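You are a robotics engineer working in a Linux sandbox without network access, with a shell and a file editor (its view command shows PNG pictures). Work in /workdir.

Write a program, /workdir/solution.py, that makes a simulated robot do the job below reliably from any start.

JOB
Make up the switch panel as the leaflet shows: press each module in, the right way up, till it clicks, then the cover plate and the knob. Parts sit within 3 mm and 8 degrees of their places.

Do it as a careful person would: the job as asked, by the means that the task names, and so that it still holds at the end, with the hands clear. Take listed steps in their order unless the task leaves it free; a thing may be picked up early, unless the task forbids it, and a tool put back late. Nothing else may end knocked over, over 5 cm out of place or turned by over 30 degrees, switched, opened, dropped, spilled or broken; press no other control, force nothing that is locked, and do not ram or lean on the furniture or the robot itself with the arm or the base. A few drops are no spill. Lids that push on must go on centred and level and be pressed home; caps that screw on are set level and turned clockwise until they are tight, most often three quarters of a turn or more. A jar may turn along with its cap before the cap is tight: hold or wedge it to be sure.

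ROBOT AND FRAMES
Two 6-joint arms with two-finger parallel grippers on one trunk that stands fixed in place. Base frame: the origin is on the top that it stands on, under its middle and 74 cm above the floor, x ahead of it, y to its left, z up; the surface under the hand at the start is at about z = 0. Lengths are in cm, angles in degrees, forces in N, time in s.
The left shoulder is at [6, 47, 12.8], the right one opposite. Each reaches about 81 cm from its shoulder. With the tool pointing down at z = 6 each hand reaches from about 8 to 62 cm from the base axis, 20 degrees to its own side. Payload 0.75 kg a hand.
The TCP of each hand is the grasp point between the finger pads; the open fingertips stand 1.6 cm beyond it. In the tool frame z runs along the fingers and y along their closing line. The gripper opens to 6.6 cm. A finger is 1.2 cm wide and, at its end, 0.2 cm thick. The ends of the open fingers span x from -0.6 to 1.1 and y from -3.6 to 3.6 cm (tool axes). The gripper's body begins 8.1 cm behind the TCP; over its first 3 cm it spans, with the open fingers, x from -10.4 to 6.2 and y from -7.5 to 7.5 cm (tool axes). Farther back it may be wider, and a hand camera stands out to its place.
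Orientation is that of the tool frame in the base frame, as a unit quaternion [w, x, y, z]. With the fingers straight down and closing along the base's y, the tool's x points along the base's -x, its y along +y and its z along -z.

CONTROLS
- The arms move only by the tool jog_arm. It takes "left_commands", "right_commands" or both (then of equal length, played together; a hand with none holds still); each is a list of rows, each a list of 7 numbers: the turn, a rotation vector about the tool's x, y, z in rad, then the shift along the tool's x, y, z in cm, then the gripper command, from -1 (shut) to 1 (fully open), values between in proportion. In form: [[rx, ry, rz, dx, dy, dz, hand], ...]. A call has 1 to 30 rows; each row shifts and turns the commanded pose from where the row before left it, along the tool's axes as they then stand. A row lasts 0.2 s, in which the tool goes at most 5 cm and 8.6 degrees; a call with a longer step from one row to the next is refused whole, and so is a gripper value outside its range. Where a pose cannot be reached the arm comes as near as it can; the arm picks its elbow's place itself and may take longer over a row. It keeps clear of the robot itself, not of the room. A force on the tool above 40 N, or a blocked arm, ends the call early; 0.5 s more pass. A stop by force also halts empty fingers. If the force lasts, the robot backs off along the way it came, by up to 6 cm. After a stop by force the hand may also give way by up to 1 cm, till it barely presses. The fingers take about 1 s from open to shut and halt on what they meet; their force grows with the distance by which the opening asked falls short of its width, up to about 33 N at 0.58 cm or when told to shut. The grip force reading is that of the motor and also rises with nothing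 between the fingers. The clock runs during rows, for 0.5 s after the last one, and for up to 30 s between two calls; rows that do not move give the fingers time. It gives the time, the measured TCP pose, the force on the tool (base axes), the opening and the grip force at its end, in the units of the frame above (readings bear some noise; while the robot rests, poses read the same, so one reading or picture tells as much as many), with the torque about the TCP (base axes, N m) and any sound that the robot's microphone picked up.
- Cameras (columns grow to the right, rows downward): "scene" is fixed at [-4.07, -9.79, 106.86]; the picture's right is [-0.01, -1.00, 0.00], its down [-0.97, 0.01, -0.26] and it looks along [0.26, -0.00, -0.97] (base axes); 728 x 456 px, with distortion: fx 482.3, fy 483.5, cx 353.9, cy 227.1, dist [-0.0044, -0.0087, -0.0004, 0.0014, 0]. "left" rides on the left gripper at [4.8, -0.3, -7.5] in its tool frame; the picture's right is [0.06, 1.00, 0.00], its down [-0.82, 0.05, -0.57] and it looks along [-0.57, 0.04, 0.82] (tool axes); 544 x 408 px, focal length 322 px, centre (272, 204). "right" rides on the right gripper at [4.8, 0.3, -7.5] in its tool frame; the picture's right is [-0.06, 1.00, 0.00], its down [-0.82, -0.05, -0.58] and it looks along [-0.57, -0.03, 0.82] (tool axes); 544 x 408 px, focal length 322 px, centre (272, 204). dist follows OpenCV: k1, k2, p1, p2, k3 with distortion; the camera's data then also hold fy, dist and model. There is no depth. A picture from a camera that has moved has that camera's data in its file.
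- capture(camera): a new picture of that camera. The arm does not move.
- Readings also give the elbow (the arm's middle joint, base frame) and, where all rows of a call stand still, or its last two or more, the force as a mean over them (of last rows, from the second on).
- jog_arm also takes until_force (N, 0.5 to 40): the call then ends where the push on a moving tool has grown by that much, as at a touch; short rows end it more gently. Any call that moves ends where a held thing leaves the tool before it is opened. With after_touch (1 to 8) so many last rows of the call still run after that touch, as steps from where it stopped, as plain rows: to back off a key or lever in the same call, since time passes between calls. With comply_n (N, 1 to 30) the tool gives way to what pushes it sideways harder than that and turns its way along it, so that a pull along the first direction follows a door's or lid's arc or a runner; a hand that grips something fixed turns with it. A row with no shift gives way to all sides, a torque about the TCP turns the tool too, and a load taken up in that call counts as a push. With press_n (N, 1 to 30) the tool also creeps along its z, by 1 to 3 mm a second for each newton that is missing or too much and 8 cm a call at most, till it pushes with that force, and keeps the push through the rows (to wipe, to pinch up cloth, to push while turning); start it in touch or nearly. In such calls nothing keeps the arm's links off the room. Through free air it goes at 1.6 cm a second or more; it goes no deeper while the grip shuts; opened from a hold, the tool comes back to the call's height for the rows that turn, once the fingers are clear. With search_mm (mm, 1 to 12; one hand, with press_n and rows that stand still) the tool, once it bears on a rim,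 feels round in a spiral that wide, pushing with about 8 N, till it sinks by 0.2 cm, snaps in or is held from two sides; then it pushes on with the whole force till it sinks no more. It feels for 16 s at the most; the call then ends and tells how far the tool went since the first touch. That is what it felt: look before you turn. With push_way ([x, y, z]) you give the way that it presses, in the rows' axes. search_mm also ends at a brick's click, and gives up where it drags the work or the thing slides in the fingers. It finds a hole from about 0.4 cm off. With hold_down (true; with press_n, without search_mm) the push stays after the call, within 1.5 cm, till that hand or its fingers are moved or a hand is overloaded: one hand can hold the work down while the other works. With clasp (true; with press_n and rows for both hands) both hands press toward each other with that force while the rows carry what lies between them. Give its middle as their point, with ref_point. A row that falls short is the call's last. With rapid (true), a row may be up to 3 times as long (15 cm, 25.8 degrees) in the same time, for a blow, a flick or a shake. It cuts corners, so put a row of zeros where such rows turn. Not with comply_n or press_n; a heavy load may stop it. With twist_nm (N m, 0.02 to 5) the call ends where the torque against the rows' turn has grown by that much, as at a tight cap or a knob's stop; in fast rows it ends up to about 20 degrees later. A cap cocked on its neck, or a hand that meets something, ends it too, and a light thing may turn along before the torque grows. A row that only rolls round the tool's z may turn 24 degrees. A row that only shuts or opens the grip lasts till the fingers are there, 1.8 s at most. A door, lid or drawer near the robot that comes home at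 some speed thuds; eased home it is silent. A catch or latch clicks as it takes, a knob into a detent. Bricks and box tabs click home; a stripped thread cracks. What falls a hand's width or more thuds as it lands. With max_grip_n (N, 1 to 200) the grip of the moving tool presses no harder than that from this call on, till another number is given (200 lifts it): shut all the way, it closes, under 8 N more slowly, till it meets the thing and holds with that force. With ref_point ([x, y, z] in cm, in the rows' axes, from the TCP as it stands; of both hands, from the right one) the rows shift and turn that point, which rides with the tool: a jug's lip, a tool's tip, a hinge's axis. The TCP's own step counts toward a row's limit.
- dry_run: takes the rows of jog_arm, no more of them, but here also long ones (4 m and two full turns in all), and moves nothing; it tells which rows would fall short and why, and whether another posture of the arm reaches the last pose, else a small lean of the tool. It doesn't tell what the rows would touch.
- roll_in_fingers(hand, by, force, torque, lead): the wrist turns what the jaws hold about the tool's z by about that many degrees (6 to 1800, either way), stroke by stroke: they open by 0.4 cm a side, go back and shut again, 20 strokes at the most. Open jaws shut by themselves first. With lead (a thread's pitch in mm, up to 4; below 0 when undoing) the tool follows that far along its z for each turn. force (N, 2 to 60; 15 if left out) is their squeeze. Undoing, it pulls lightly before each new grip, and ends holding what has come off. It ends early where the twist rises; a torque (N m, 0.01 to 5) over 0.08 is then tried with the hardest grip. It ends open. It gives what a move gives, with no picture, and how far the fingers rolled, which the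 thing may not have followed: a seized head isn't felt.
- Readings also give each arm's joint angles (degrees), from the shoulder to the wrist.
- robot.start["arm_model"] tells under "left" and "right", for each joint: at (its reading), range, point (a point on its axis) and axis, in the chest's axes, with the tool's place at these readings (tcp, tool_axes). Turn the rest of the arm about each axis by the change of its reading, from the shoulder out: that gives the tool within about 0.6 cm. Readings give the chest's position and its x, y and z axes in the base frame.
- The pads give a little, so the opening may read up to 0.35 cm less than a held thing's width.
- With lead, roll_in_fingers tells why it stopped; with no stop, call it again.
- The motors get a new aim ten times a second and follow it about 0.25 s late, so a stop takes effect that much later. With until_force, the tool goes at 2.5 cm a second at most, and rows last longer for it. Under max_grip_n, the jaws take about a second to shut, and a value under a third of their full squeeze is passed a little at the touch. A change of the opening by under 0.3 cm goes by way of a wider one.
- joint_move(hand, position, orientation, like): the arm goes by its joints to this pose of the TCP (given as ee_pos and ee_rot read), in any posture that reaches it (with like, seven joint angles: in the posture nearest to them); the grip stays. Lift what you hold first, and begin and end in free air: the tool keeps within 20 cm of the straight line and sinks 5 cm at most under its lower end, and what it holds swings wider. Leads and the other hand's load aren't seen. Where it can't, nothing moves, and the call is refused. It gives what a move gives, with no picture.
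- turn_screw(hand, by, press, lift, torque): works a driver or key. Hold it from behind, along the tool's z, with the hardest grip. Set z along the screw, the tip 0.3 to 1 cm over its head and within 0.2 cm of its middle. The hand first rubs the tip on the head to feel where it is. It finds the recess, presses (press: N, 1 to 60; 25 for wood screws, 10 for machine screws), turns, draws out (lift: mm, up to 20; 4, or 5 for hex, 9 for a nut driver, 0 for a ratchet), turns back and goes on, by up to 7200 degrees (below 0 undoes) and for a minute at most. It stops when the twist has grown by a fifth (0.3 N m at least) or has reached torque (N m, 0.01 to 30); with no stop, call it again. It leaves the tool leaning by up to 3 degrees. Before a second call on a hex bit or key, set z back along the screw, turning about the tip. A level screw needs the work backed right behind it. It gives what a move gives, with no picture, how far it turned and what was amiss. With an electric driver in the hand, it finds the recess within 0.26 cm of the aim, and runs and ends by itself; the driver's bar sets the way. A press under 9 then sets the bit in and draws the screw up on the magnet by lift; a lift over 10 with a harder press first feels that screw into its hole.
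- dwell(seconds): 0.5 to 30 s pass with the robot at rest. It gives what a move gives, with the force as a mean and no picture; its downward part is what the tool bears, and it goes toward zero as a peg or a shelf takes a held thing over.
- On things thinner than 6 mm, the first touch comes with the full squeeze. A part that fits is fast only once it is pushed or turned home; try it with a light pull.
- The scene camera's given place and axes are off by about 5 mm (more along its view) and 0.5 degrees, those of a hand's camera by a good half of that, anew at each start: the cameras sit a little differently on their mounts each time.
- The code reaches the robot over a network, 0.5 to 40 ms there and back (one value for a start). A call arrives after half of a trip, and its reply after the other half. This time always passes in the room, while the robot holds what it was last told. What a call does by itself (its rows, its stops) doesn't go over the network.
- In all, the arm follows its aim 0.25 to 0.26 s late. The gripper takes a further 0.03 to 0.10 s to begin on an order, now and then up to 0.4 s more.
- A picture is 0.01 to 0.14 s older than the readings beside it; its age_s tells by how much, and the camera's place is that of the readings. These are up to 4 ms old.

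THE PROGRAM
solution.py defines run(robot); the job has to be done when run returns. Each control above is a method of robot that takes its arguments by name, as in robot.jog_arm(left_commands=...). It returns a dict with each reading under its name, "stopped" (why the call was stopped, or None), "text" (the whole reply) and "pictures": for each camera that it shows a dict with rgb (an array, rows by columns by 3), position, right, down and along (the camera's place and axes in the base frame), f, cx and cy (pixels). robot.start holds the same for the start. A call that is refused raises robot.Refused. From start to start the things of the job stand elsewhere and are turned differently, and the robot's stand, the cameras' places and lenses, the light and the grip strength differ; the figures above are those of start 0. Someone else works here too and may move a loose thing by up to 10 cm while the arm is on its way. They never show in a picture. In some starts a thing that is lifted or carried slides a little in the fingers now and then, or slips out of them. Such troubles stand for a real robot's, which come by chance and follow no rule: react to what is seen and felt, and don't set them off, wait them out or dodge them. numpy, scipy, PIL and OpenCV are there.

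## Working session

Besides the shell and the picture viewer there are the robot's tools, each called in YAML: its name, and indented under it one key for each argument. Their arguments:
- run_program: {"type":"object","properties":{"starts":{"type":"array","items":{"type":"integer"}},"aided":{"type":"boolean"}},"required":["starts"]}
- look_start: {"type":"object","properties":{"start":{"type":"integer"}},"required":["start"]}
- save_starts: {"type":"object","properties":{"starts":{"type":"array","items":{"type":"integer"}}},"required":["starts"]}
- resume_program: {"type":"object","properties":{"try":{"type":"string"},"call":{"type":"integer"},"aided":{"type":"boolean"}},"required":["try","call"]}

Start 0 reads:
time_s: 0.0
left_ee_pos: [36.81, 34.11, 23.57]
left_ee_rot: [-0.009, 0.002, 1.0, 0.004]
left_force: [0.0, -0.5, -0.2]
left_moment: [-0.02, 0.01, 0.0]
left_width: 6.59
left_grip_force: 0.1
left_joint angles: [22.8, -4.1, 0.0, 93.4, -0.1, 91.9, 22.6]
left_elbow: [9.5, 45.5, 43.21]
right_ee_pos: [39.5, -47.0, 22.81]
right_ee_rot: [-0.011, 0.001, 1.0, -0.001]
right_force: [-0.7, 0.3, -0.3]
right_moment: [0.03, -0.01, -0.01]
right_width: 6.59
right_grip_force: 0.1
right_joint angles: [0.1, -3.9, 0.0, 94.6, -0.1, 90.5, 0.1]
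right_elbow: [9.9, -47.0, 43.1]
chest position: [-0.01, 0.02, 12.82]
chest axes: [[1.0, 0.0, 0.0], [0.0, 1.0, 0.0], [0.0, 0.0, 1.0]]
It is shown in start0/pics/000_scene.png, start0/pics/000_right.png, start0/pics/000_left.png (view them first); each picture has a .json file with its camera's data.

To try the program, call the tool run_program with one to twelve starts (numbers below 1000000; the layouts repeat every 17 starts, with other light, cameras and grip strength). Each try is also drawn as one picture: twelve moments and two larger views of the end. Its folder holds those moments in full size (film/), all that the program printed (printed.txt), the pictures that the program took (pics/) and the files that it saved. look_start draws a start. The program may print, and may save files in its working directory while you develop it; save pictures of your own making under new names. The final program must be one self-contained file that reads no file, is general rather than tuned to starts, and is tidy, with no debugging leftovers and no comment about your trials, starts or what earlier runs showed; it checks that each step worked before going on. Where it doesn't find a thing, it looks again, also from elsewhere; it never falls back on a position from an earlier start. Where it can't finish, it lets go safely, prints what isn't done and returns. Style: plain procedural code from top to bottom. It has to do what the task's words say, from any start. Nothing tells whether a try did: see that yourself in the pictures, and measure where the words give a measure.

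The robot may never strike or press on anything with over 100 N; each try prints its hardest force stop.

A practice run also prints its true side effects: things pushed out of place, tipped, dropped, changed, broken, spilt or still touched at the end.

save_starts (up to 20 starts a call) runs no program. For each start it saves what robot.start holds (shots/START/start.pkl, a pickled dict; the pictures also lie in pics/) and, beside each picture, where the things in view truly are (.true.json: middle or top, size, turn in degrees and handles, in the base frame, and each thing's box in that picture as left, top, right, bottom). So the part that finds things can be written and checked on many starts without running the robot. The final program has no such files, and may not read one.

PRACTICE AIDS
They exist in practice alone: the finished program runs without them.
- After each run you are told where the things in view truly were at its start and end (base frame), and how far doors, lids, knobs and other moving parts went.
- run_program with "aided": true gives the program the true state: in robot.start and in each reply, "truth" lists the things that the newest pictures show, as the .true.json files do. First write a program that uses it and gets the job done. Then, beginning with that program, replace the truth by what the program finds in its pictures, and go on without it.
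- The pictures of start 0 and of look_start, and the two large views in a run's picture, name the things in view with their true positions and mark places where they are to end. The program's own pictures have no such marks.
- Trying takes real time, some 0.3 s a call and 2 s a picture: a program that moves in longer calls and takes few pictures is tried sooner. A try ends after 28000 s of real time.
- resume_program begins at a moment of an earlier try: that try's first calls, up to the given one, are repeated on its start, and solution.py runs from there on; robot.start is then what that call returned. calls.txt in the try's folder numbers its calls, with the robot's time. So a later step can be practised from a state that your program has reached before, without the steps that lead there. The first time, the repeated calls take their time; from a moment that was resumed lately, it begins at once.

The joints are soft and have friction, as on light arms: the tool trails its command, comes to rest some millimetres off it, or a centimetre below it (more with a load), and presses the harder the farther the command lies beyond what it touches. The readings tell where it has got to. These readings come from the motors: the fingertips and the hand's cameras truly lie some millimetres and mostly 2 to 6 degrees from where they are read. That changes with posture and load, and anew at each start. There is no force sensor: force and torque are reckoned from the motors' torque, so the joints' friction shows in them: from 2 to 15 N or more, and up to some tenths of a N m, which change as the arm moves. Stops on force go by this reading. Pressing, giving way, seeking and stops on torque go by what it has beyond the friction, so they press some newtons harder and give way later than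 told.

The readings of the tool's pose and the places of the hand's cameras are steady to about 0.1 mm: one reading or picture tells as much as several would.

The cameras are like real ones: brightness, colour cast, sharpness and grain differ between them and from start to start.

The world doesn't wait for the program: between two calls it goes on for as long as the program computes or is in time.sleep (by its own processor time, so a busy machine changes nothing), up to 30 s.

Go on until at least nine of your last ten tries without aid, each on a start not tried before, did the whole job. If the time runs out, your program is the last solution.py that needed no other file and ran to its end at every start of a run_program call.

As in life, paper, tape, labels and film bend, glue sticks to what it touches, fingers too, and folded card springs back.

```bash
cd /workdir; ls -laR . | head -50; cat start0/pics/*.json; nproc; free -g; python3 -c "import cv2, scipy, numpy; print(cv2.__version__, scipy.__version__, numpy.__version__)"; pip list 2>/dev/null
```

```text
.:
total 16
drwxr-xr-x  4 agent agent 4096 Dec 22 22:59 .
drwxr-xr-x 22 root  root  4096 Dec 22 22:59 ..
drwxr-xr-x  2 agent agent 4096 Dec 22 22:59 pics
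drwxr-xr-x  3 agent agent 4096 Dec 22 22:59 start0

./pics:
total 8
drwxr-xr-x 2 agent agent 4096 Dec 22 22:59 .
drwxr-xr-x 4 agent agent 4096 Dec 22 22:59 ..

./start0:
total 12
drwxr-xr-x 3 agent agent 4096 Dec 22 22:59 .
drwxr-xr-x 4 agent agent 4096 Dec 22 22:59 ..
drwxr-xr-x 2 agent agent 4096 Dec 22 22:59 pics

./start0/pics:
total 908
drwxr-xr-x 2 agent agent   4096 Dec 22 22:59 .
drwxr-xr-x 3 agent agent   4096 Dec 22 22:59 ..
-rw-r--r-- 1 agent agent    190 Jan  1  1970 000_left.json
-rw-r--r-- 1 agent agent 210422 Jan  1  1970 000_left.png
-rw-r--r-- 1 agent agent    197 Jan  1  1970 000_right.json
-rw-r--r-- 1 agent agent 305905 Jan  1  1970 000_right.png
-rw-r--r-- 1 agent agent    274 Jan  1  1970 000_scene.json
-rw-r--r-- 1 agent agent 387185 Jan  1  1970 000_scene.png
{"position": [32.23, 33.65, 31.07], "right": [-0.0575, 0.9983, 0.01], "down": [0.826, 0.042, 0.562], "along": [0.5607, 0.0406, -0.8271], "f": 322.2, "cx": 272.0, "cy": 204.0, "age_s": 0.049}{"position": [35.0, -46.67, 30.42], "right": [0.0603, 0.9981, -0.0031], "down": [0.8273, -0.0483, 0.5596], "along": [0.5584, -0.0363, -0.8287], "f": 322.2, "cx": 272.0, "cy": 204.0, "age_s": 0.041}{"position": [-4.07, -9.79, 106.86], "right": [-0.0059, -1.0, 0.0], "down": [-0.9664, 0.0057, -0.2569], "along": [0.2569, -0.0015, -0.9664], "f": 482.3, "cx": 353.9, "cy": 227.1, "fy": 483.5, "dist": [-0.0044, -0.0087, -0.0004, 0.0014, 0], "model": "radial", "age_s": 0.087}2
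               total        used        free      shared  buff/cache   available
Mem:               3           0           3           0           0           3
Swap:              0           0           0
4.12.0 1.16.1 2.3.5
```

View /workdir/start0/pics/000_scene.png

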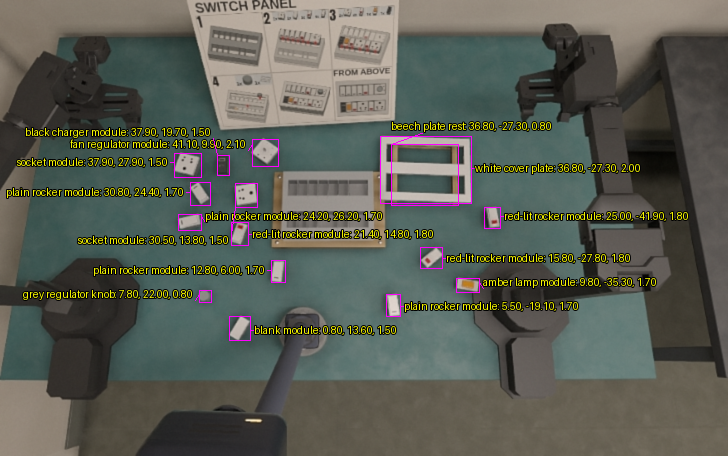

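View /workdir/start0/pics/000_right.png

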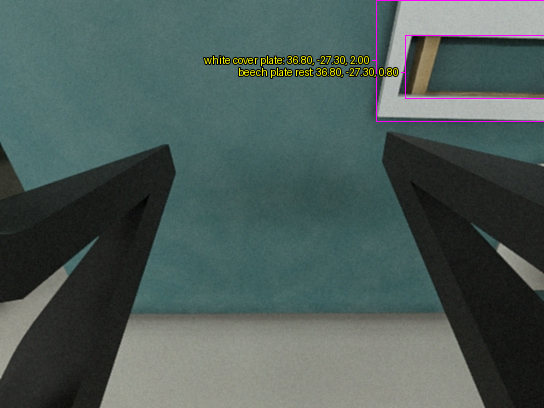

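View /workdir/start0/pics/000_left.png

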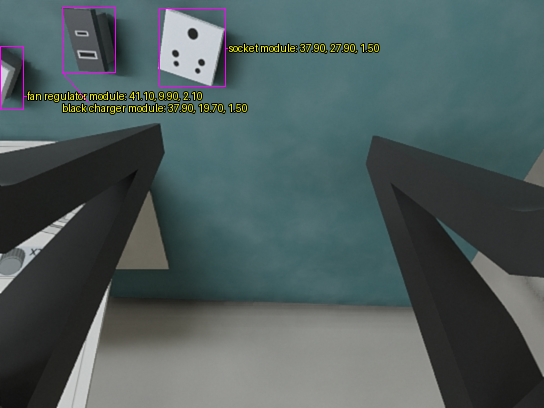

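save_starts:
  starts: [0,1,2,3,4,5,6,7,8,9,10,11,12,13,14,15,16]

```text
shots/0: start.pkl, pics/000_scene.true.json, pics/000_right.true.json, pics/000_left.true.json
shots/1: start.pkl, pics/000_scene.true.json, pics/000_right.true.json, pics/000_left.true.json
shots/2: start.pkl, pics/000_scene.true.json, pics/000_right.true.json, pics/000_left.true.json
shots/3: start.pkl, pics/000_scene.true.json, pics/000_right.true.json, pics/000_left.true.json
shots/4: start.pkl, pics/000_scene.true.json, pics/000_right.true.json, pics/000_left.true.json
shots/5: start.pkl, pics/000_scene.true.json, pics/000_right.true.json, pics/000_left.true.json
shots/6: start.pkl, pics/000_scene.true.json, pics/000_right.true.json, pics/000_left.true.json
shots/7: start.pkl, pics/000_scene.true.json, pics/000_right.true.json, pics/000_left.true.json
shots/8: start.pkl, pics/000_scene.true.json, pics/000_right.true.json, pics/000_left.true.json
shots/9: start.pkl, pics/000_scene.true.json, pics/000_right.true.json, pics/000_left.true.json
shots/10: start.pkl, pics/000_scene.true.json, pics/000_right.true.json, pics/000_left.true.json
shots/11: start.pkl, pics/000_scene.true.json, pics/000_right.true.json, pics/000_left.true.json
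shots/12: start.pkl, pics/000_scene.true.json, pics/000_right.true.json, pics/000_left.true.json
shots/13: start.pkl, pics/000_scene.true.json, pics/000_right.true.json, pics/000_left.true.json
shots/14: start.pkl, pics/000_scene.true.json, pics/000_right.true.json, pics/000_left.true.json
shots/15: start.pkl, pics/000_scene.true.json, pics/000_right.true.json, pics/000_left.true.json
shots/16: start.pkl, pics/000_scene.true.json, pics/000_right.true.json, pics/000_left.true.json
```

```bash
cd /workdir; ls shots/0 shots/0/pics; cat shots/0/pics/000_scene.true.json; python3 -c "
import pickle
d=pickle.load(open('shots/0/start.pkl','rb'))
for k,v in d.items():
    if k=='pictures':
        for c,p in v.items(): print(c,{a:(b.shape if a=='rgb' else b) for a,b in p.items()})
    else: print(k,v)
"
```

```text
shots/0:
pics
start.pkl

shots/0/pics:
000_left.json
000_left.png
000_left.true.json
000_right.json
000_right.png
000_right.true.json
000_scene.json
000_scene.png
000_scene.true.json
{"time_s": 0.0, "things": [{"name": "plain rocker module", "centre": [12.8, 6.0, 1.7], "size": [2.2, 4.5, 3.5], "yaw": -96.0, "tilt": 0, "foot_top_z": [0.0, 3.5], "box": [271, 260, 285, 282]}, {"name": "plain rocker module", "centre": [5.5, -19.1, 1.7], "size": [2.2, 4.5, 3.5], "yaw": -83.0, "tilt": 0, "foot_top_z": [0.0, 3.5], "box": [386, 294, 400, 316]}, {"name": "plain rocker module", "centre": [24.2, 26.2, 1.7], "size": [2.2, 4.5, 3.5], "yaw": -166.0, "tilt": 0, "foot_top_z": [0.0, 3.5], "box": [178, 214, 201, 230]}, {"name": "plain rocker module", "centre": [30.8, 24.4, 1.7], "size": [2.2, 4.5, 3.5], "yaw": 125.0, "tilt": 0, "foot_top_z": [0.0, 3.5], "box": [190, 182, 210, 205]}, {"name": "red-lit rocker module", "centre": [15.8, -27.8, 1.8], "size": [2.2, 4.5, 3.6], "yaw": -141.0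, "tilt": 0, "foot_top_z": [0.0, 3.6], "box": [420, 247, 442, 268]}, {"name": "blank module", "centre": [0.8, 13.6, 1.5], "size": [2.2, 4.5, 3.0], "yaw": 61.0, "tilt": 0, "foot_top_z": [0.0, 3.1], "box": [229, 316, 250, 340]}, {"name": "fan regulator module", "centre": [41.1, 9.9, 2.1], "size": [4.4, 4.5, 4.1], "yaw": 144.0, "tilt": 0, "foot_top_z": [0.0, 4.2], "box": [252, 139, 278, 166]}, {"name": "black charger module", "centre": [37.9, 19.7, 1.5], "size": [2.2, 4.5, 3.0], "yaw": -89.0, "tilt": 0, "foot_top_z": [0.0, 3.1], "box": [217, 155, 229, 175]}, {"name": "amber lamp module", "centre": [9.8, -35.3, 1.7], "size": [2.2, 4.5, 3.4], "yaw": -10.0, "tilt": 0, "foot_top_z": [0.0, 3.5], "box": [456, 278, 479, 292]}, {"name": "red-lit rocker module", "centre": [21.4, 14.8, 1.8], "size": [2.2, 4.5, 3.6], "yaw": 73.0, "tilt": 0, "foot_top_z": [0.0, 3.6], "box": [231, 222, 248, 245]}, {"name": "socket module", "centre": [30.5, 13.8, 1.5], "size": [4.4, 4.5, 3.0], "yaw": -171.0, "tilt": 0, "foot_top_z": [0.0, 3.1], "box": [235, 183, 257, 207]}, {"name": "red-lit rocker module", "centre": [25.0, -41.9, 1.8], "size": [2.2, 4.5, 3.6], "yaw": -85.0, "tilt": 0, "foot_top_z": [0.0, 3.6], "box": [484, 207, 500, 228]}, {"name": "socket module", "centre": [37.9, 27.9, 1.5], "size": [4.4, 4.5, 3.0], "yaw": 76.0, "tilt": 0, "foot_top_z": [0.0, 3.1], "box": [174, 153, 201, 177]}, {"name": "grey regulator knob", "centre": [7.8, 22.0, 0.8], "size": [2.4, 2.4, 1.6], "yaw": -98.0, "tilt": 0, "foot_top_z": [0.0, 1.6], "box": [199, 290, 211, 302]}, {"name": "white cover plate", "centre": [36.8, -27.3, 2.0], "size": [20.8, 15.6, 0.8], "yaw": -92.0, "tilt": 0, "foot_top_z": [1.6, 2.4], "box": [380, 136, 471, 203]}, {"name": "beech plate rest", "centre": [36.8, -27.3, 0.8], "size": [15.2, 16.0,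 1.6], "yaw": -92.0, "tilt": 0, "foot_top_z": [0.0, 1.6], "box": [391, 144, 458, 205]}]}stopped None
text time_s: 0.0
left_ee_pos: [36.81, 34.11, 23.57]
left_ee_rot: [-0.009, 0.002, 1.0, 0.004]
left_force: [0.0, -0.5, -0.2]
left_moment: [-0.02, 0.01, 0.0]
left_width: 6.59
left_grip_force: 0.1
left_joint angles: [22.8, -4.1, 0.0, 93.4, -0.1, 91.9, 22.6]
left_elbow: [9.5, 45.5, 43.21]
right_ee_pos: [39.5, -47.0, 22.81]
right_ee_rot: [-0.011, 0.001, 1.0, -0.001]
right_force: [-0.7, 0.3, -0.3]
right_moment: [0.03, -0.01, -0.01]
right_width: 6.59
right_grip_force: 0.1
right_joint angles: [0.1, -3.9, 0.0, 94.6, -0.1, 90.5, 0.1]
right_elbow: [9.9, -47.0, 43.1]
chest position: [-0.01, 0.02, 12.82]
chest axes: [[1.0, 0.0, 0.0], [0.0, 1.0, 0.0], [0.0, 0.0, 1.0]]
time_s 0.0
left_ee_pos [36.81, 34.11, 23.57]
left_ee_rot [-0.009, 0.002, 1.0, 0.004]
left_force [0.0, -0.5, -0.2]
left_moment [-0.02, 0.01, 0.0]
left_width 6.59
left_grip_force 0.1
left_joint angles [22.8, -4.1, 0.0, 93.4, -0.1, 91.9, 22.6]
left_elbow [9.5, 45.5, 43.21]
right_ee_pos [39.5, -47.0, 22.81]
right_ee_rot [-0.011, 0.001, 1.0, -0.001]
right_force [-0.7, 0.3, -0.3]
right_moment [0.03, -0.01, -0.01]
right_width 6.59
right_grip_force 0.1
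right_joint angles [0.1, -3.9, 0.0, 94.6, -0.1, 90.5, 0.1]
right_elbow [9.9, -47.0, 43.1]
chest position [-0.01, 0.02, 12.82]
chest axes [[1.0, 0.0, 0.0], [0.0, 1.0, 0.0], [0.0, 0.0, 1.0]]
scene {'position': array([ -4.07,  -9.79, 106.86]), 'right': array([-0.0059, -1.    ,  0.    ]), 'down': array([-0.9664,  0.0057, -0.2569]), 'along': array([ 0.2569, -0.0015, -0.9664]), 'f': 482.3, 'cx': 353.9, 'cy': 227.1, 'fy': 483.5, 'dist': array([-0.0044, -0.0087, -0.0004,  0.0014,  0.    ]), 'model': 'radial', 'age_s': 0.087, 'rgb': (456, 728, 3)}
right {'position': array([ 35.  , -46.67,  30.42]), 'right': array([ 0.0603,  0.9981, -0.0031]), 'down': array([ 0.8273, -0.0483,  0.5596]), 'along': array([ 0.5584, -0.0363, -0.8287]), 'f': 322.2, 'cx': 272.0, 'cy': 204.0, 'age_s': 0.041, 'rgb': (408, 544, 3)}
left {'position': array([32.23, 33.65, 31.07]), 'right': array([-0.0575,  0.9983,  0.01  ]), 'down': array([0.826, 0.042, 0.562]), 'along': array([ 0.5607,  0.0406, -0.8271]), 'f': 322.2, 'cx': 272.0, 'cy': 204.0, 'age_s': 0.049, 'rgb': (408, 544, 3)}
arm_model {'left': {'at': [22.77, -4.11, 0.0, 93.4, -0.06, 91.88, 22.56], 'range': [[-175.0, 175.0], [-104.0, 70.0], [0.0, 0.0], [2.0, 178.0], [-175.0, 175.0], [-105.0, 126.0], [-175.0, 175.0]], 'point': [[6.0, 47.0, -4.8], [6.0, 47.0, 0.0], [6.0, 47.0, 0.0], [9.5, 45.53, 30.35], [27.94, 37.79, 30.6], [37.16, 33.92, 30.73], [36.96, 34.02, 20.25]], 'axis': [[0.0, 0.0, -1.0], [0.387, 0.9221, 0.0], [0.0, 0.0, 0.0], [0.387, 0.9221, 0.0], [-0.922, 0.387, -0.0124], [0.387, 0.9221, 0.0011], [0.0184, -0.0089, 0.9998]], 'slides': [False, False, False, False, False, False, False], 'tcp': [36.8, 34.1, 10.76], 'tool_axes': [[-0.9998, 0.0026, 0.0176], [0.0028, 1.0, 0.0089], [-0.0176, 0.0089, -0.9998]]}, 'right': {'at': [0.09, -3.85, 0.0, 94.58,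 -0.11, 90.49, 0.1], 'range': [[-175.0, 175.0], [-104.0, 70.0], [0.0, 0.0], [2.0, 178.0], [-175.0, 175.0], [-105.0, 126.0], [-175.0, 175.0]], 'point': [[6.0, -47.0, -4.8], [6.0, -47.0, 0.0], [6.0, -47.0, 0.0], [9.93, -46.99, 30.34], [29.93, -46.96, 30.08], [39.92, -46.95, 29.96], [39.7, -46.97, 19.48]], 'axis': [[0.0, 0.0, 1.0], [-0.0016, 1.0, 0.0], [0.0, 0.0, 0.0], [-0.0016, 1.0, 0.0], [0.9999, 0.0016, -0.0127], [-0.0016, 1.0, -0.0019], [-0.0212, -0.0019, -0.9998]], 'slides': [False, False, False, False, False, False, False], 'tcp': [39.51, -46.98, 9.99], 'tool_axes': [[-0.9998, 0.0011, 0.0204], [0.001, 1.0, -0.0019], [-0.0204, -0.0019, -0.9998]]}}
```

```bash
cd /workdir; mkdir -p v; python3 -c "
import cv2, numpy as np
ims=[cv2.imread(f'shots/{i}/pics/000_scene.png') for i in range(17)]
for k in range(0,17,4):
    g=ims[k:k+4]
    while len(g)<4: g.append(np.zeros_like(ims[0]))
    cv2.imwrite(f'v/m{k//4}.png',np.vstack([np.hstack(g[:2]),np.hstack(g[2:])]))
cv2.imwrite('v/z0.png',cv2.resize(ims[0][0:360,150:520],None,fx=3.5,fy=3.5,interpolation=cv2.INTER_CUBIC))
"
```

```text
(no output)
```

View /workdir/v/z0.png

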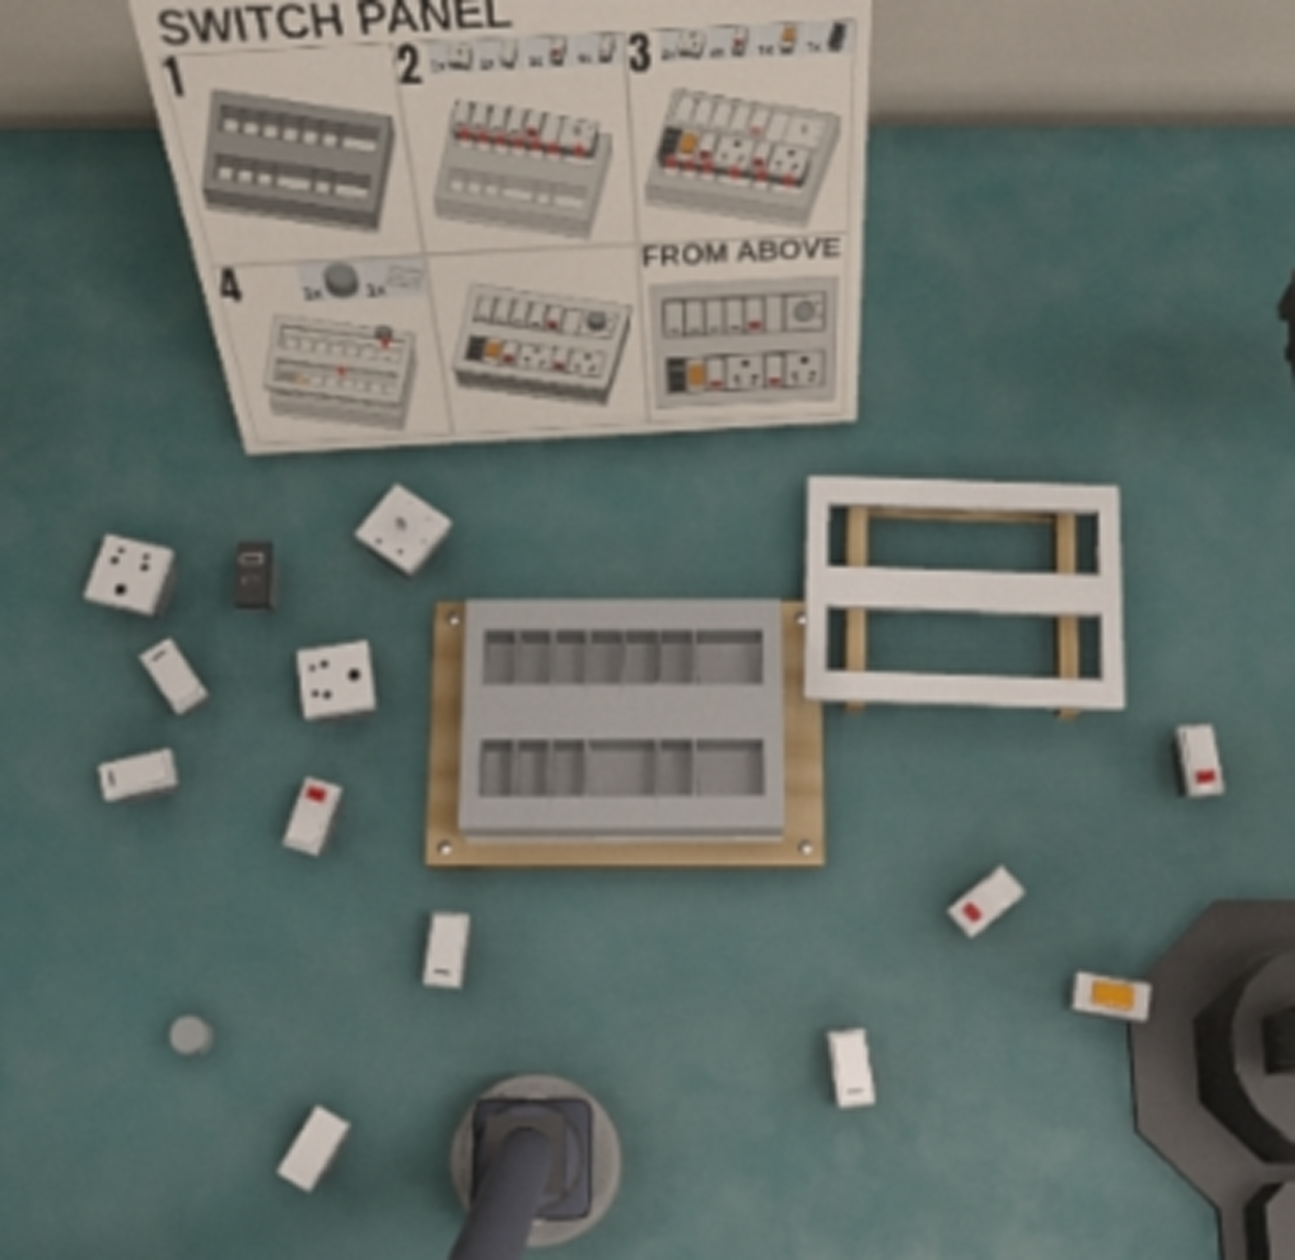

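View /workdir/v/m0.png

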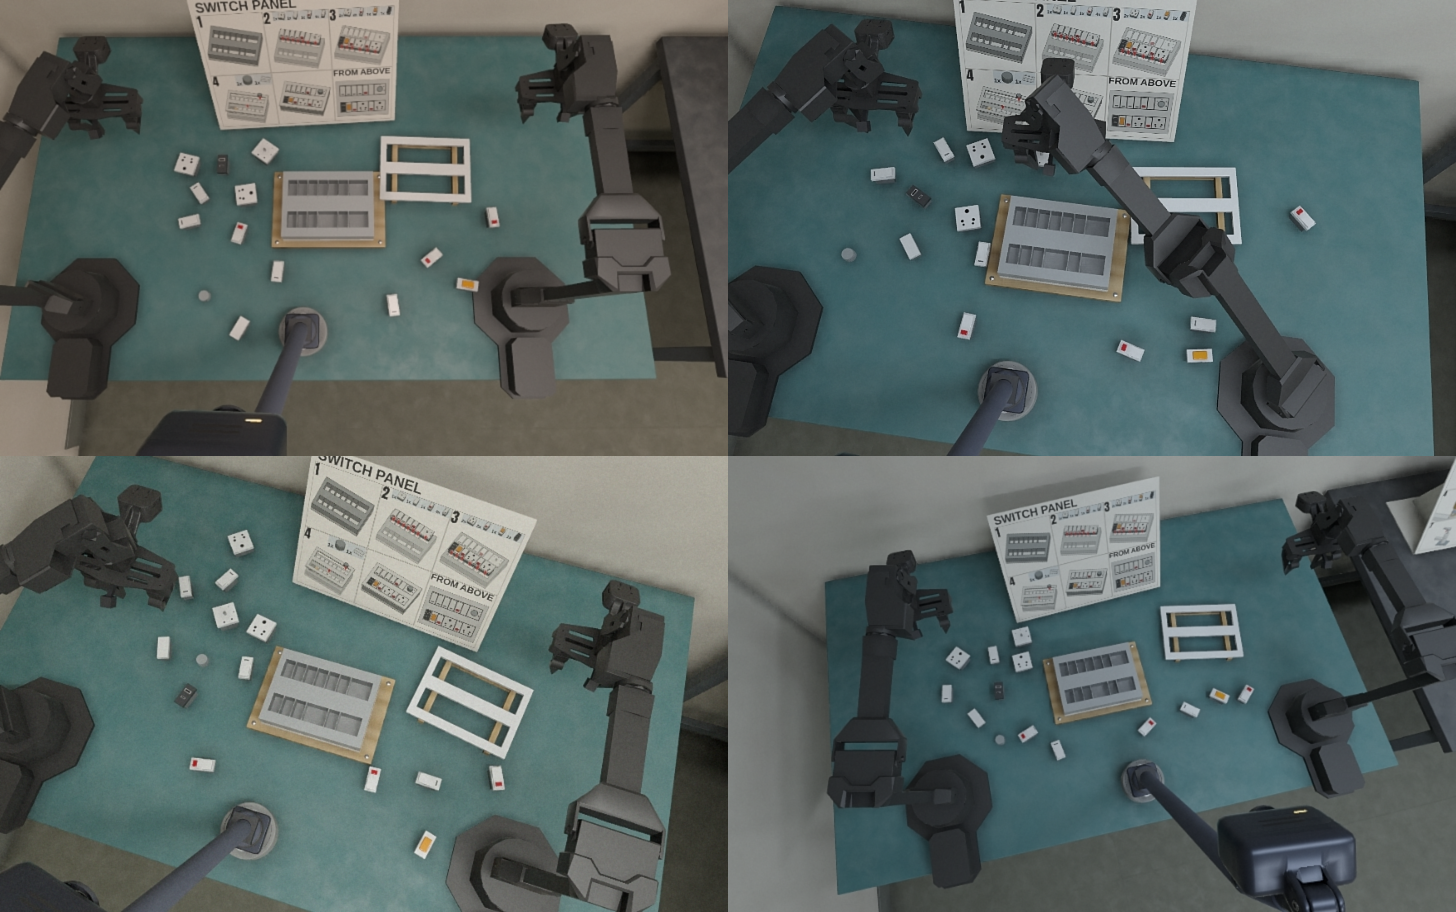

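View /workdir/v/m1.png

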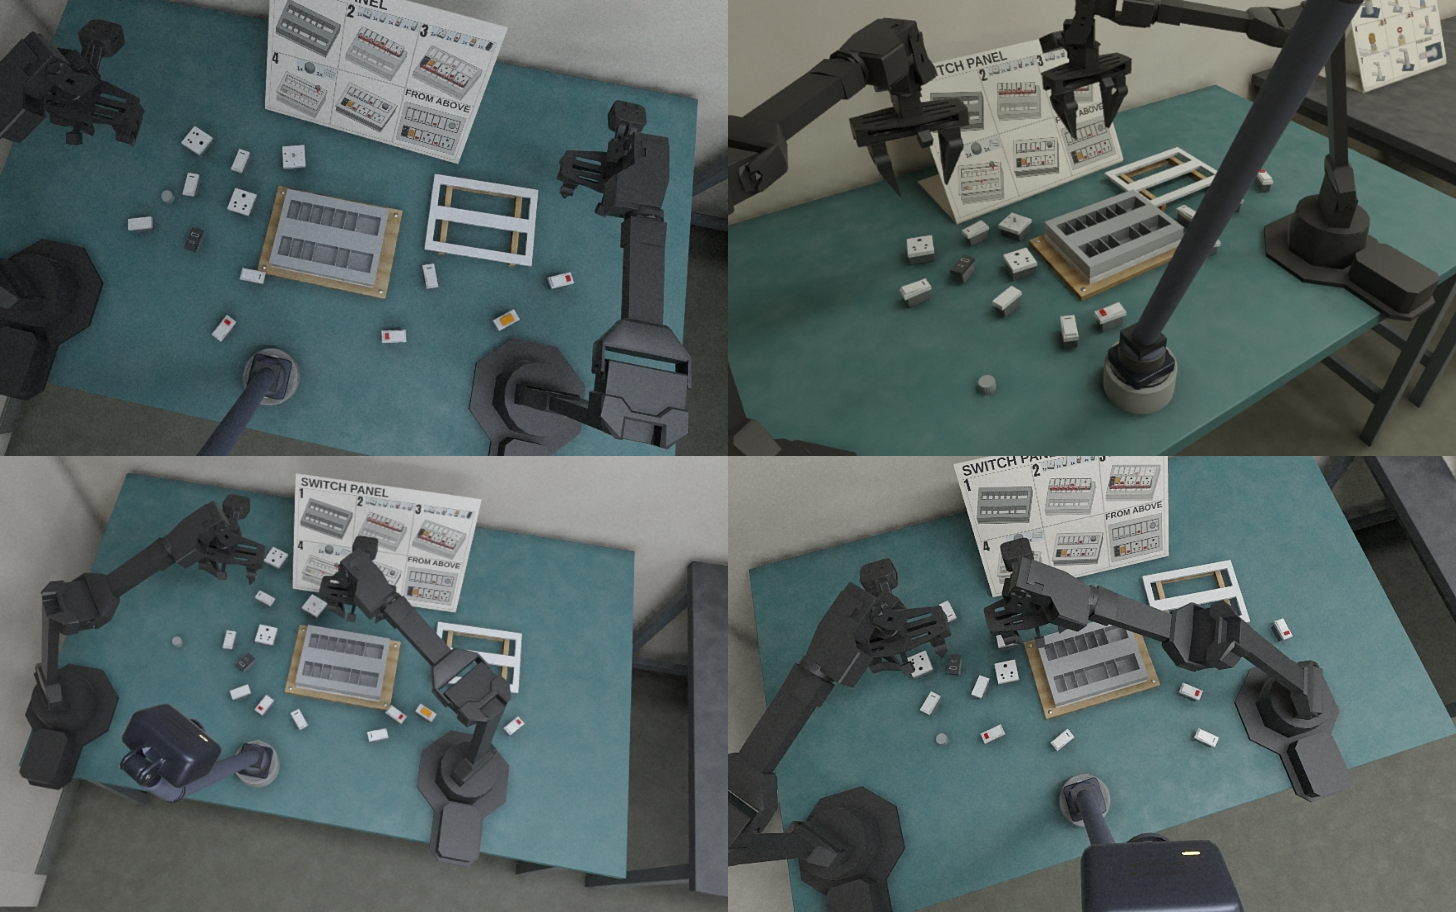

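View /workdir/v/m2.png

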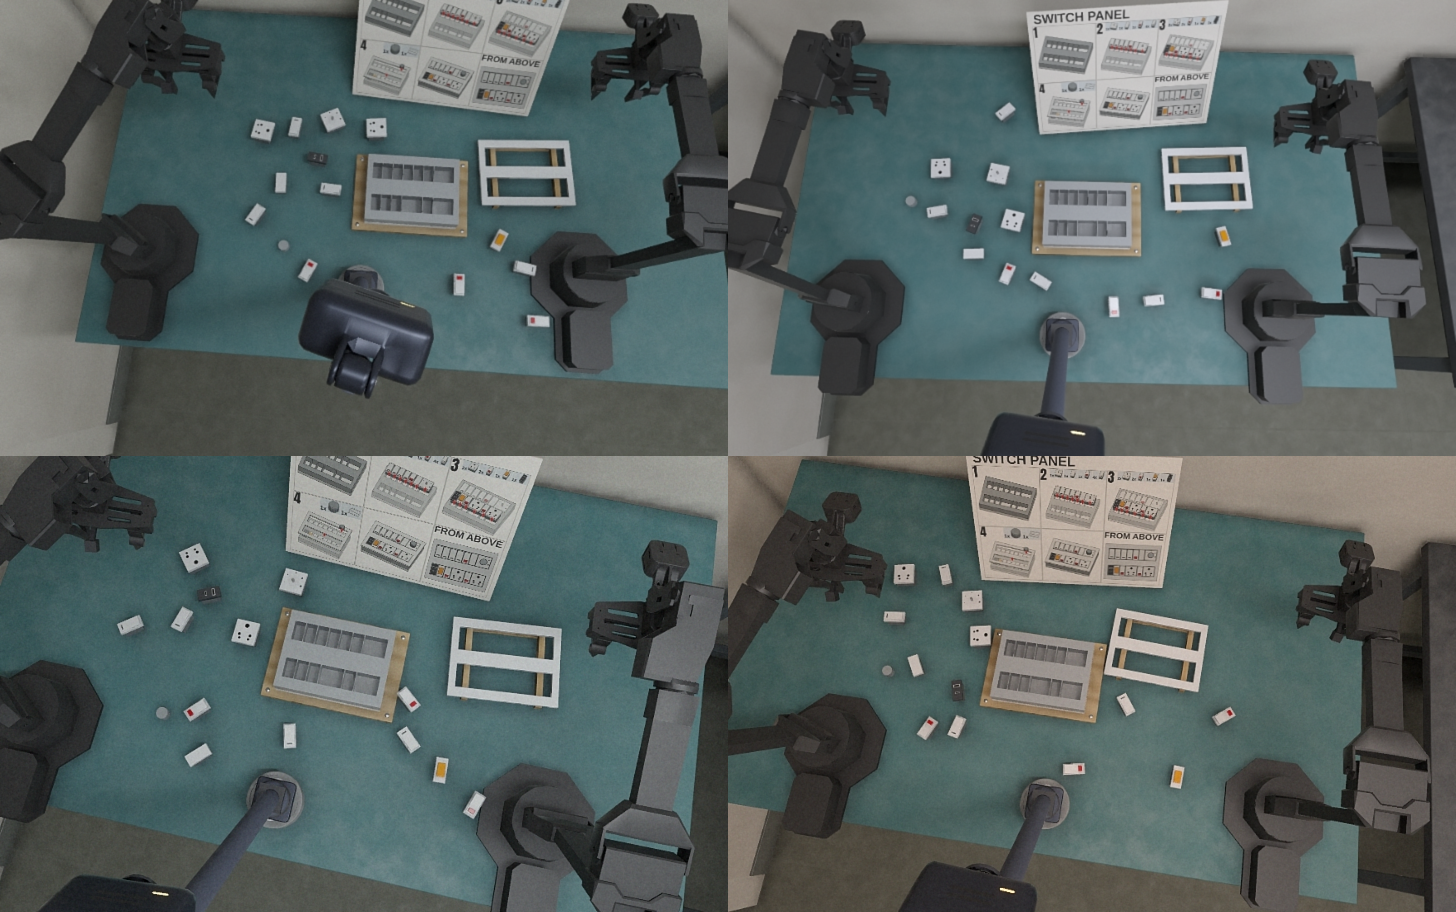

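View /workdir/v/m3.png

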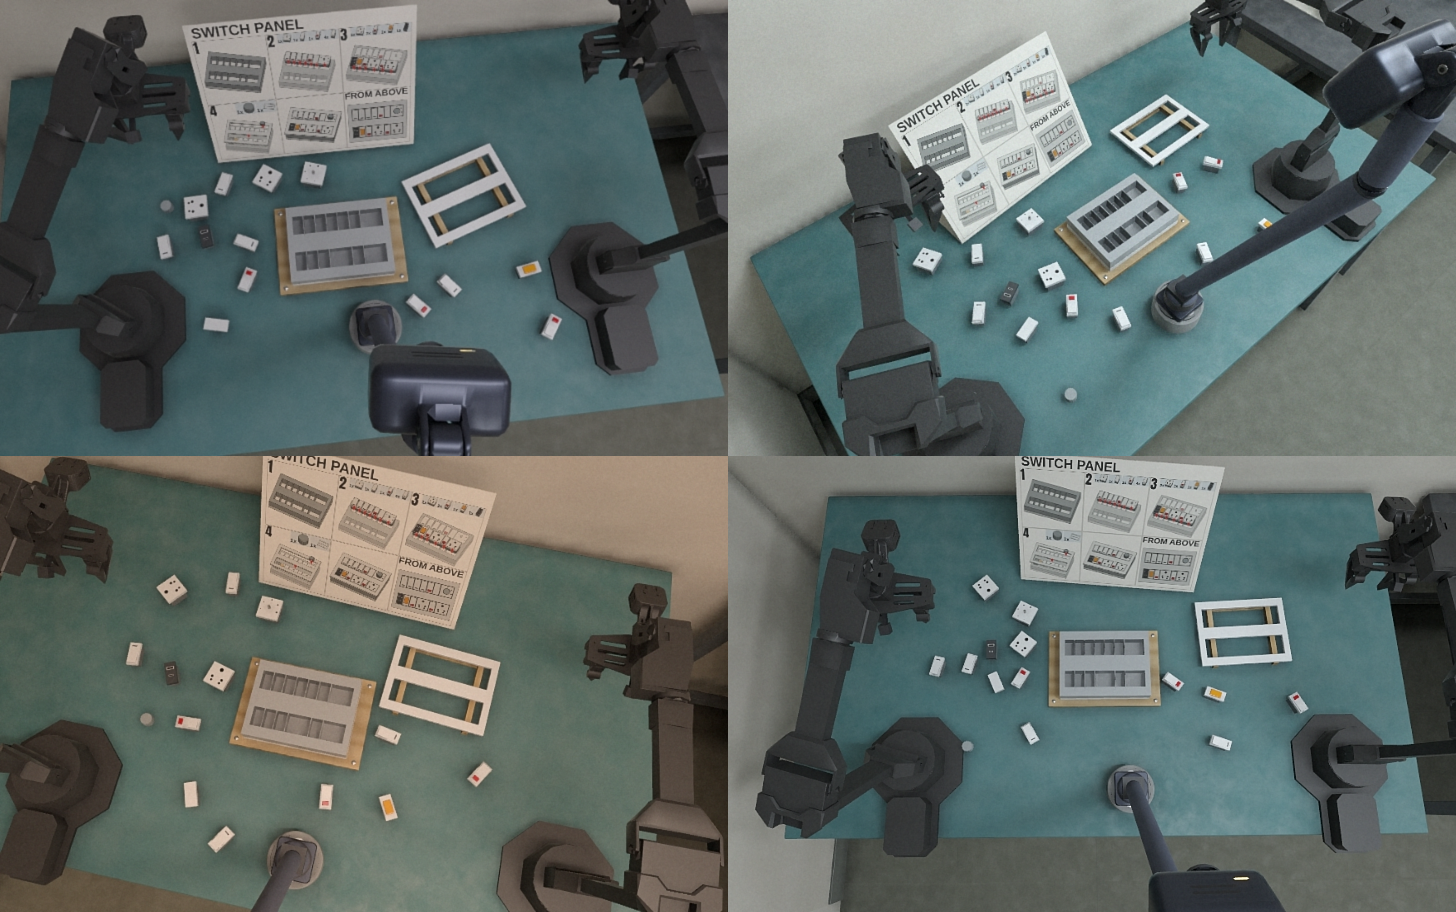

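look_start:
  start: 16

```text
time_s: 0.0
left_ee_pos: [33.56, 33.52, 30.22]
left_ee_rot: [-0.009, 0.001, 1.0, 0.004]
left_force: [0.0, 0.1, 0.3]
left_moment: [-0.03, 0.0, -0.01]
left_width: 6.6
left_grip_force: 0.1
left_joint angles: [26.0, -7.7, 0.0, 84.5, 0.1, 104.3, 25.9]
left_elbow: [7.71, 46.21, 43.31]
right_ee_pos: [28.74, -0.42, 23.27]
right_ee_rot: [-0.005, -0.005, 1.0, -0.009]
right_force: [-0.4, 1.2, 0.7]
right_moment: [-0.03, 0.04, -0.02]
right_width: 6.6
right_grip_force: 0.0
right_joint angles: [63.9, 44.8, 0.0, 18.7, 0.1, 117.7, 63.3]
right_elbow: [17.17, -24.2, 29.88]
chest position: [-0.02, 0.0, 12.81]
chest axes: [[1.0, 0.0004, 0.0], [-0.0004, 1.0, 0.0], [0.0, 0.0, 1.0]]
pictures: runs/002_start16/pics/000_scene.png, runs/002_start16/pics/000_right.png, runs/002_start16/pics/000_left.png
```

```bash
cd /workdir; python3 -c "
import pickle, json, numpy as np
np.set_printoptions(precision=2,suppress=True)
for i in range(17):
    d=pickle.load(open(f'shots/{i}/start.pkl','rb'))
    p=d['pictures']['scene']
    print(i,p['position'],p['along'],p['f'],p['rgb'].shape,d['left_ee_pos'],d['right_ee_pos'],d['chest position'], d['arm_model']['left']['point'][0], d['pictures']['left']['f'])
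    t=json.load(open(f'shots/{i}/pics/000_scene.true.json'))['things']
    print('   ',len(t),'; '.join(f\"{x['name'].split()[0]} {x['centre'][0]},{x['centre'][1]} {x['yaw']:.0f}\" for x in t))
"
```

```text
0 [ -4.07  -9.79 106.86] [ 0.26 -0.   -0.97] 482.3 (456, 728, 3) [36.81, 34.11, 23.57] [39.5, -47.0, 22.81] [-0.01, 0.02, 12.82] [6.0, 47.0, -4.8] 322.2
    16 plain 12.8,6.0 -96; plain 5.5,-19.1 -83; plain 24.2,26.2 -166; plain 30.8,24.4 125; red-lit 15.8,-27.8 -141; blank 0.8,13.6 61; fan 41.1,9.9 144; black 37.9,19.7 -89; amber 9.8,-35.3 -10; red-lit 21.4,14.8 73; socket 30.5,13.8 -171; red-lit 25.0,-41.9 -85; socket 37.9,27.9 76; grey 7.8,22.0 -98; white 36.8,-27.3 -92; beech 36.8,-27.3 -92
1 [ -4.22 -13.01 113.55] [ 0.3   0.04 -0.95] 612.1 (456, 728, 3) [37.63, 24.01, 23.44] [34.93, -3.93, 23.23] [0.0, -0.01, 12.79] [6.0, 47.0, -4.8] 322.2
    16 plain 23.6,8.8 -90; plain 16.1,-32.9 -180; plain 36.9,31.0 -165; plain 43.6,20.3 -51; red-lit 9.7,-20.4 165; blank 23.3,22.6 127; fan 45.0,1.0 88; black 33.4,23.2 -29; amber 10.5,-32.6 9; red-lit 10.1,9.3 -94; socket 30.3,12.9 -73; red-lit 38.9,-50.3 134; socket 44.0,13.0 119; grey 20.6,34.3 5; white 38.7,-27.8 -83; leaflet 60.5,-3.1 -86
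2 [ -1.87 -19.9  109.5 ] [ 0.31  0.09 -0.95] 563.4 (456, 728, 3) [27.3, 22.64, 31.24] [39.48, -46.95, 20.22] [-0.01, 0.01, 12.82] [6.0, 47.0, -4.8] 322.2
    16 plain 29.6,11.6 100; plain 18.3,-29.1 -2; plain 43.1,30.2 -61; plain 47.2,22.4 64; red-lit 15.5,-18.9 93; blank 28.8,29.1 110; fan 39.3,19.7 -145; black 20.7,21.0 -106; amber 7.0,-31.3 -104; red-lit 8.9,12.7 -169; socket 38.8,11.6 -101; red-lit 22.6,-41.3 -69; socket 56.6,22.8 129; grey 29.1,21.2 100; white 36.2,-33.1 -100; beech 36.2,-33.1 -100
3 [ -6.14  15.97 109.75] [ 0.3  -0.07 -0.95] 430.3 (456, 728, 3) [38.28, 40.11, 26.19] [39.46, -46.97, 20.24] [0.01, 0.01, 12.81] [6.0, 47.0, -4.8] 322.2
    16 plain 11.7,18.4 100; plain 14.6,-16.4 141; plain 32.0,43.6 -99; plain 40.0,30.2 -90; red-lit 12.6,-4.6 33; blank 24.0,37.0 117; fan 43.7,22.0 -87; black 29.9,30.4 -96; amber 16.5,-24.9 -40; red-lit 17.2,25.0 -159; socket 36.5,23.1 -87; red-lit 15.5,-31.8 44; socket 41.1,39.6 -136; grey 17.6,32.3 -48; white 35.1,-25.9 -100; beech 35.1,-25.9 -100
4 [  3.18 -15.01 111.87] [ 0.24  0.05 -0.97] 569.7 (456, 728, 3) [30.7, 28.56, 30.57] [39.49, -46.98, 20.22] [0.01, 0.01, 12.8] [6.0, 47.0, -4.8] 322.2
    16 plain 17.4,8.0 1; plain 24.3,-25.3 111; plain 32.6,24.7 92; plain 39.5,16.2 83; red-lit 11.7,-20.6 -166; blank 22.9,32.2 18; fan 42.6,5.9 106; black 21.9,21.0 -97; amber 19.0,-40.7 -141; red-lit 6.7,10.8 65; socket 31.2,13.7 -96; red-lit 28.5,-49.8 25; socket 42.0,26.1 158; grey 29.7,29.2 107; white 37.6,-33.4 -88; beech 37.6,-33.4 -88
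5 [-38.87  34.52  66.51] [ 0.67 -0.45 -0.59] 574.1 (456, 728, 3) [31.25, 16.5, 23.45] [32.78, -12.83, 23.44] [-0.0, 0.01, 12.8] [6.0, 47.0, -4.8] 322.2
    16 plain 12.4,3.9 66; plain 25.5,-31.3 92; plain 33.3,20.4 3; plain 42.8,5.5 -173; red-lit 16.8,-28.0 -19; blank 23.4,8.8 -160; fan 40.6,-1.7 29; black 34.7,11.5 -144; amber 24.5,-41.7 156; red-lit 11.6,-3.1 173; socket 30.6,2.6 -95; red-lit 27.0,-53.7 65; socket 43.7,15.8 -107; grey 11.0,18.4 -133; white 39.5,-37.2 -89; leaflet 60.4,-13.9 -87
6 [-25.47 -25.56 140.17] [ 0.34  0.06 -0.94] 612.1 (456, 728, 3) [33.99, 9.5, 26.39] [30.56, -17.61, 23.49] [0.01, 0.01, 12.81] [6.0, 47.0, -4.8] 322.2
    16 plain 12.0,-7.4 130; plain 11.6,-26.1 -158; plain 28.7,13.6 91; plain 41.4,7.6 160; red-lit 17.2,-29.5 -28; blank 16.1,7.8 -148; fan 41.6,-5.0 156; black 23.8,8.5 58; amber 18.8,-36.3 -25; red-lit 14.0,1.5 -115; socket 31.6,5.1 -93; red-lit 19.4,-57.0 48; socket 53.3,7.5 71; grey 26.6,26.7 115; white 35.4,-46.7 -88; leaflet 56.5,-19.1 -89
7 [ -6.38   2.25 106.03] [ 0.27 -0.08 -0.96] 506.3 (456, 728, 3) [29.01, 20.41, 27.36] [28.76, -0.61, 23.26] [-0.0, 0.01, 12.79] [6.0, 47.0, -4.8] 322.2
    16 plain 12.9,0.8 22; plain 4.6,-27.6 -43; plain 28.5,25.1 47; plain 48.0,16.9 -79; red-lit 14.8,-28.0 -41; blank 28.9,14.2 -127; fan 38.4,5.9 176; black 35.4,18.4 69; red-lit 18.3,14.2 -171; socket 30.5,8.0 -94; red-lit 22.1,-52.3 -85; socket 37.7,25.6 98; grey 20.8,24.8 110; white 34.8,-36.8 -96; leaflet 58.2,-14.8 -92; beech 34.8,-36.8 -96
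8 [-14.62  -0.66 108.82] [ 0.27  0.02 -0.96] 504.0 (456, 728, 3) [28.17, 31.07, 33.43] [39.48, -46.99, 20.21] [0.0, -0.02, 12.79] [6.0, 47.0, -4.8] 322.2
    16 plain 22.0,8.0 176; plain 7.0,-34.8 -11; plain 15.0,24.2 -119; plain 36.6,17.5 84; red-lit 2.5,-20.8 90; blank 22.8,19.4 -87; fan 39.0,9.0 -63; black 29.3,11.6 172; amber 12.8,-29.4 -116; red-lit 3.3,11.4 65; socket 37.7,-1.3 -174; red-lit -4.0,-37.4 -179; socket 35.3,24.9 171; grey 8.8,17.4 -133; white 29.2,-35.7 -87; beech 29.2,-35.7 -87
9 [ -2.79  -2.91 111.63] [ 0.25  0.   -0.97] 481.4 (456, 728, 3) [43.13, 40.1, 23.48] [39.47, -47.03, 20.2] [0.01, -0.02, 12.81] [6.0, 47.0, -4.8] 322.2
    16 plain 11.9,5.3 150; plain 8.1,-20.3 7; plain 27.8,30.3 -168; plain 53.8,15.8 -137; red-lit 6.5,-11.3 -86; blank 17.9,21.0 -177; fan 37.4,16.6 80; black 25.0,21.4 -109; amber 23.3,-36.8 -75; red-lit 13.4,13.0 70; socket 26.0,12.4 -103; red-lit 10.0,-33.4 -6; socket 38.5,30.5 94; grey 30.6,37.3 -80; white 37.7,-33.6 -88; beech 37.7,-33.6 -88
10 [ -1.31 -14.8  114.61] [ 0.23  0.05 -0.97] 612.1 (456, 728, 3) [30.87, 28.28, 31.58] [30.0, -46.92, 30.95] [0.0, 0.0, 12.79] [6.0, 47.0, -4.8] 322.2
    16 plain 11.8,0.2 -75; plain 15.7,-21.3 136; plain 26.3,35.4 -143; plain 29.4,25.9 -105; red-lit 23.2,-19.9 -41; blank 4.8,15.8 -135; fan 41.5,6.6 -94; black 35.6,22.2 -156; amber 11.5,-28.1 -88; red-lit 13.0,18.3 -133; socket 29.5,13.1 -91; red-lit 6.7,-35.2 -111; socket 42.3,27.1 129; grey 11.1,25.0 -112; white 34.4,-36.5 -85; beech 34.4,-36.5 -85
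11 [ -2.95  -8.79 115.12] [ 0.25  0.04 -0.97] 534.8 (456, 728, 3) [31.12, 37.25, 27.73] [39.47, -46.99, 20.22] [-0.0, 0.01, 12.8] [6.0, 47.0, -4.8] 322.2
    16 plain 12.9,21.2 -103; plain 23.1,-13.7 125; plain 35.2,40.4 -174; plain 47.1,31.2 112; red-lit 7.9,-4.7 11; blank 24.9,33.0 -60; fan 41.7,23.8 -78; black 20.7,22.8 -73; amber 9.5,-26.2 -94; red-lit 11.7,27.4 66; socket 33.7,20.3 -168; red-lit 23.7,-34.6 37; socket 45.8,40.6 -79; grey 23.1,39.4 154; white 36.6,-18.8 -93; beech 36.6,-18.8 -93
12 [-13.16   6.17 111.5 ] [ 0.28 -0.03 -0.96] 564.1 (456, 728, 3) [28.14, 31.05, 35.88] [39.48, -46.98, 20.2] [0.0, -0.0, 12.8] [6.0, 47.0, -4.8] 322.2
    16 plain 19.5,23.7 -26; plain 6.5,-15.4 -51; plain 20.4,39.9 -81; plain 32.6,27.6 -113; red-lit 3.2,-8.9 -48; blank 3.8,30.3 -13; fan 32.7,8.9 -18; black 21.6,31.7 -81; amber 7.9,-31.5 10; red-lit 11.9,23.9 64; socket 32.8,18.5 -124; red-lit -3.6,-33.7 54; socket 28.2,33.4 -178; grey 29.6,39.9 -26; white 25.1,-21.4 -71; beech 25.1,-21.4 -71
13 [-23.47  43.09  96.76] [ 0.44 -0.36 -0.82] 510.0 (456, 728, 3) [29.49, 36.55, 28.34] [39.51, -46.98, 20.22] [-0.01, 0.01, 12.8] [6.0, 47.0, -4.8] 322.2
    16 plain 5.0,10.7 73; plain 5.2,-13.5 63; plain 23.9,32.3 52; plain 36.0,25.1 -121; red-lit 22.8,-23.4 64; blank 14.9,26.7 -159; fan 35.9,11.0 -87; black 23.8,24.9 31; amber 0.7,-29.4 92; red-lit 13.4,16.6 54; socket 21.7,15.6 166; red-lit 21.8,-33.8 -56; socket 41.4,34.3 121; grey -0.2,27.6 -167; white 38.8,-32.2 -88; beech 38.8,-32.2 -88
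14 [ -0.75 -10.2  117.25] [ 0.3   0.06 -0.95] 612.1 (456, 728, 3) [34.7, 39.41, 32.87] [39.44, -46.96, 20.2] [0.0, 0.01, 12.81] [6.0, 47.0, -4.8] 322.2
    16 plain 0.8,14.1 57; plain 26.0,-12.0 -11; plain 31.7,40.6 96; plain 50.8,25.5 -83; red-lit 12.1,-3.0 -83; blank 7.4,21.7 110; fan 46.8,16.6 -93; black 29.4,32.2 -66; amber 12.6,-14.6 118; red-lit 20.4,26.1 -177; socket 30.7,22.8 -105; red-lit 22.2,-30.3 -123; socket 46.8,37.4 51; grey 19.7,34.7 167; white 38.3,-20.2 -95; beech 38.3,-20.2 -95
15 [ -3.6    9.97 111.16] [ 0.24 -0.   -0.97] 491.5 (456, 728, 3) [28.58, 41.2, 31.22] [39.46, -47.02, 20.2] [-0.01, 0.01, 12.81] [6.0, 47.0, -4.8] 322.2
    16 plain 12.2,21.7 -60; plain 9.8,-20.3 -20; plain 27.7,43.3 76; plain 28.3,35.8 -106; red-lit 23.7,-10.5 -38; blank 23.8,29.6 -66; fan 40.5,23.3 -27; black 31.6,31.0 -89; amber 20.7,-19.9 159; red-lit 24.8,24.1 59; socket 32.9,23.6 -128; red-lit 18.6,-38.4 119; socket 47.1,32.9 130; grey 9.6,35.8 5; white 35.8,-27.6 -87; beech 35.8,-27.6 -87
16 [-10.62 -38.5  145.31] [ 0.24  0.25 -0.94] 612.1 (456, 728, 3) [33.56, 33.52, 30.22] [28.74, -0.42, 23.27] [-0.02, 0.0, 12.81] [6.0, 47.0, -4.8] 322.2
    16 plain 6.2,9.2 44; plain 21.8,-33.3 126; plain 16.7,22.5 -57; plain 41.4,10.1 -120; red-lit 8.0,-18.5 23; blank 23.0,31.3 62; fan 42.6,-6.2 -76; black 42.7,20.6 14; amber 5.4,-33.3 67; red-lit 27.3,21.3 16; socket 26.8,12.1 8; red-lit 20.6,-45.4 63; socket 33.9,32.5 78; grey 11.7,34.3 39; white 37.9,-33.9 -101; leaflet 62.3,-2.8 -90
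```

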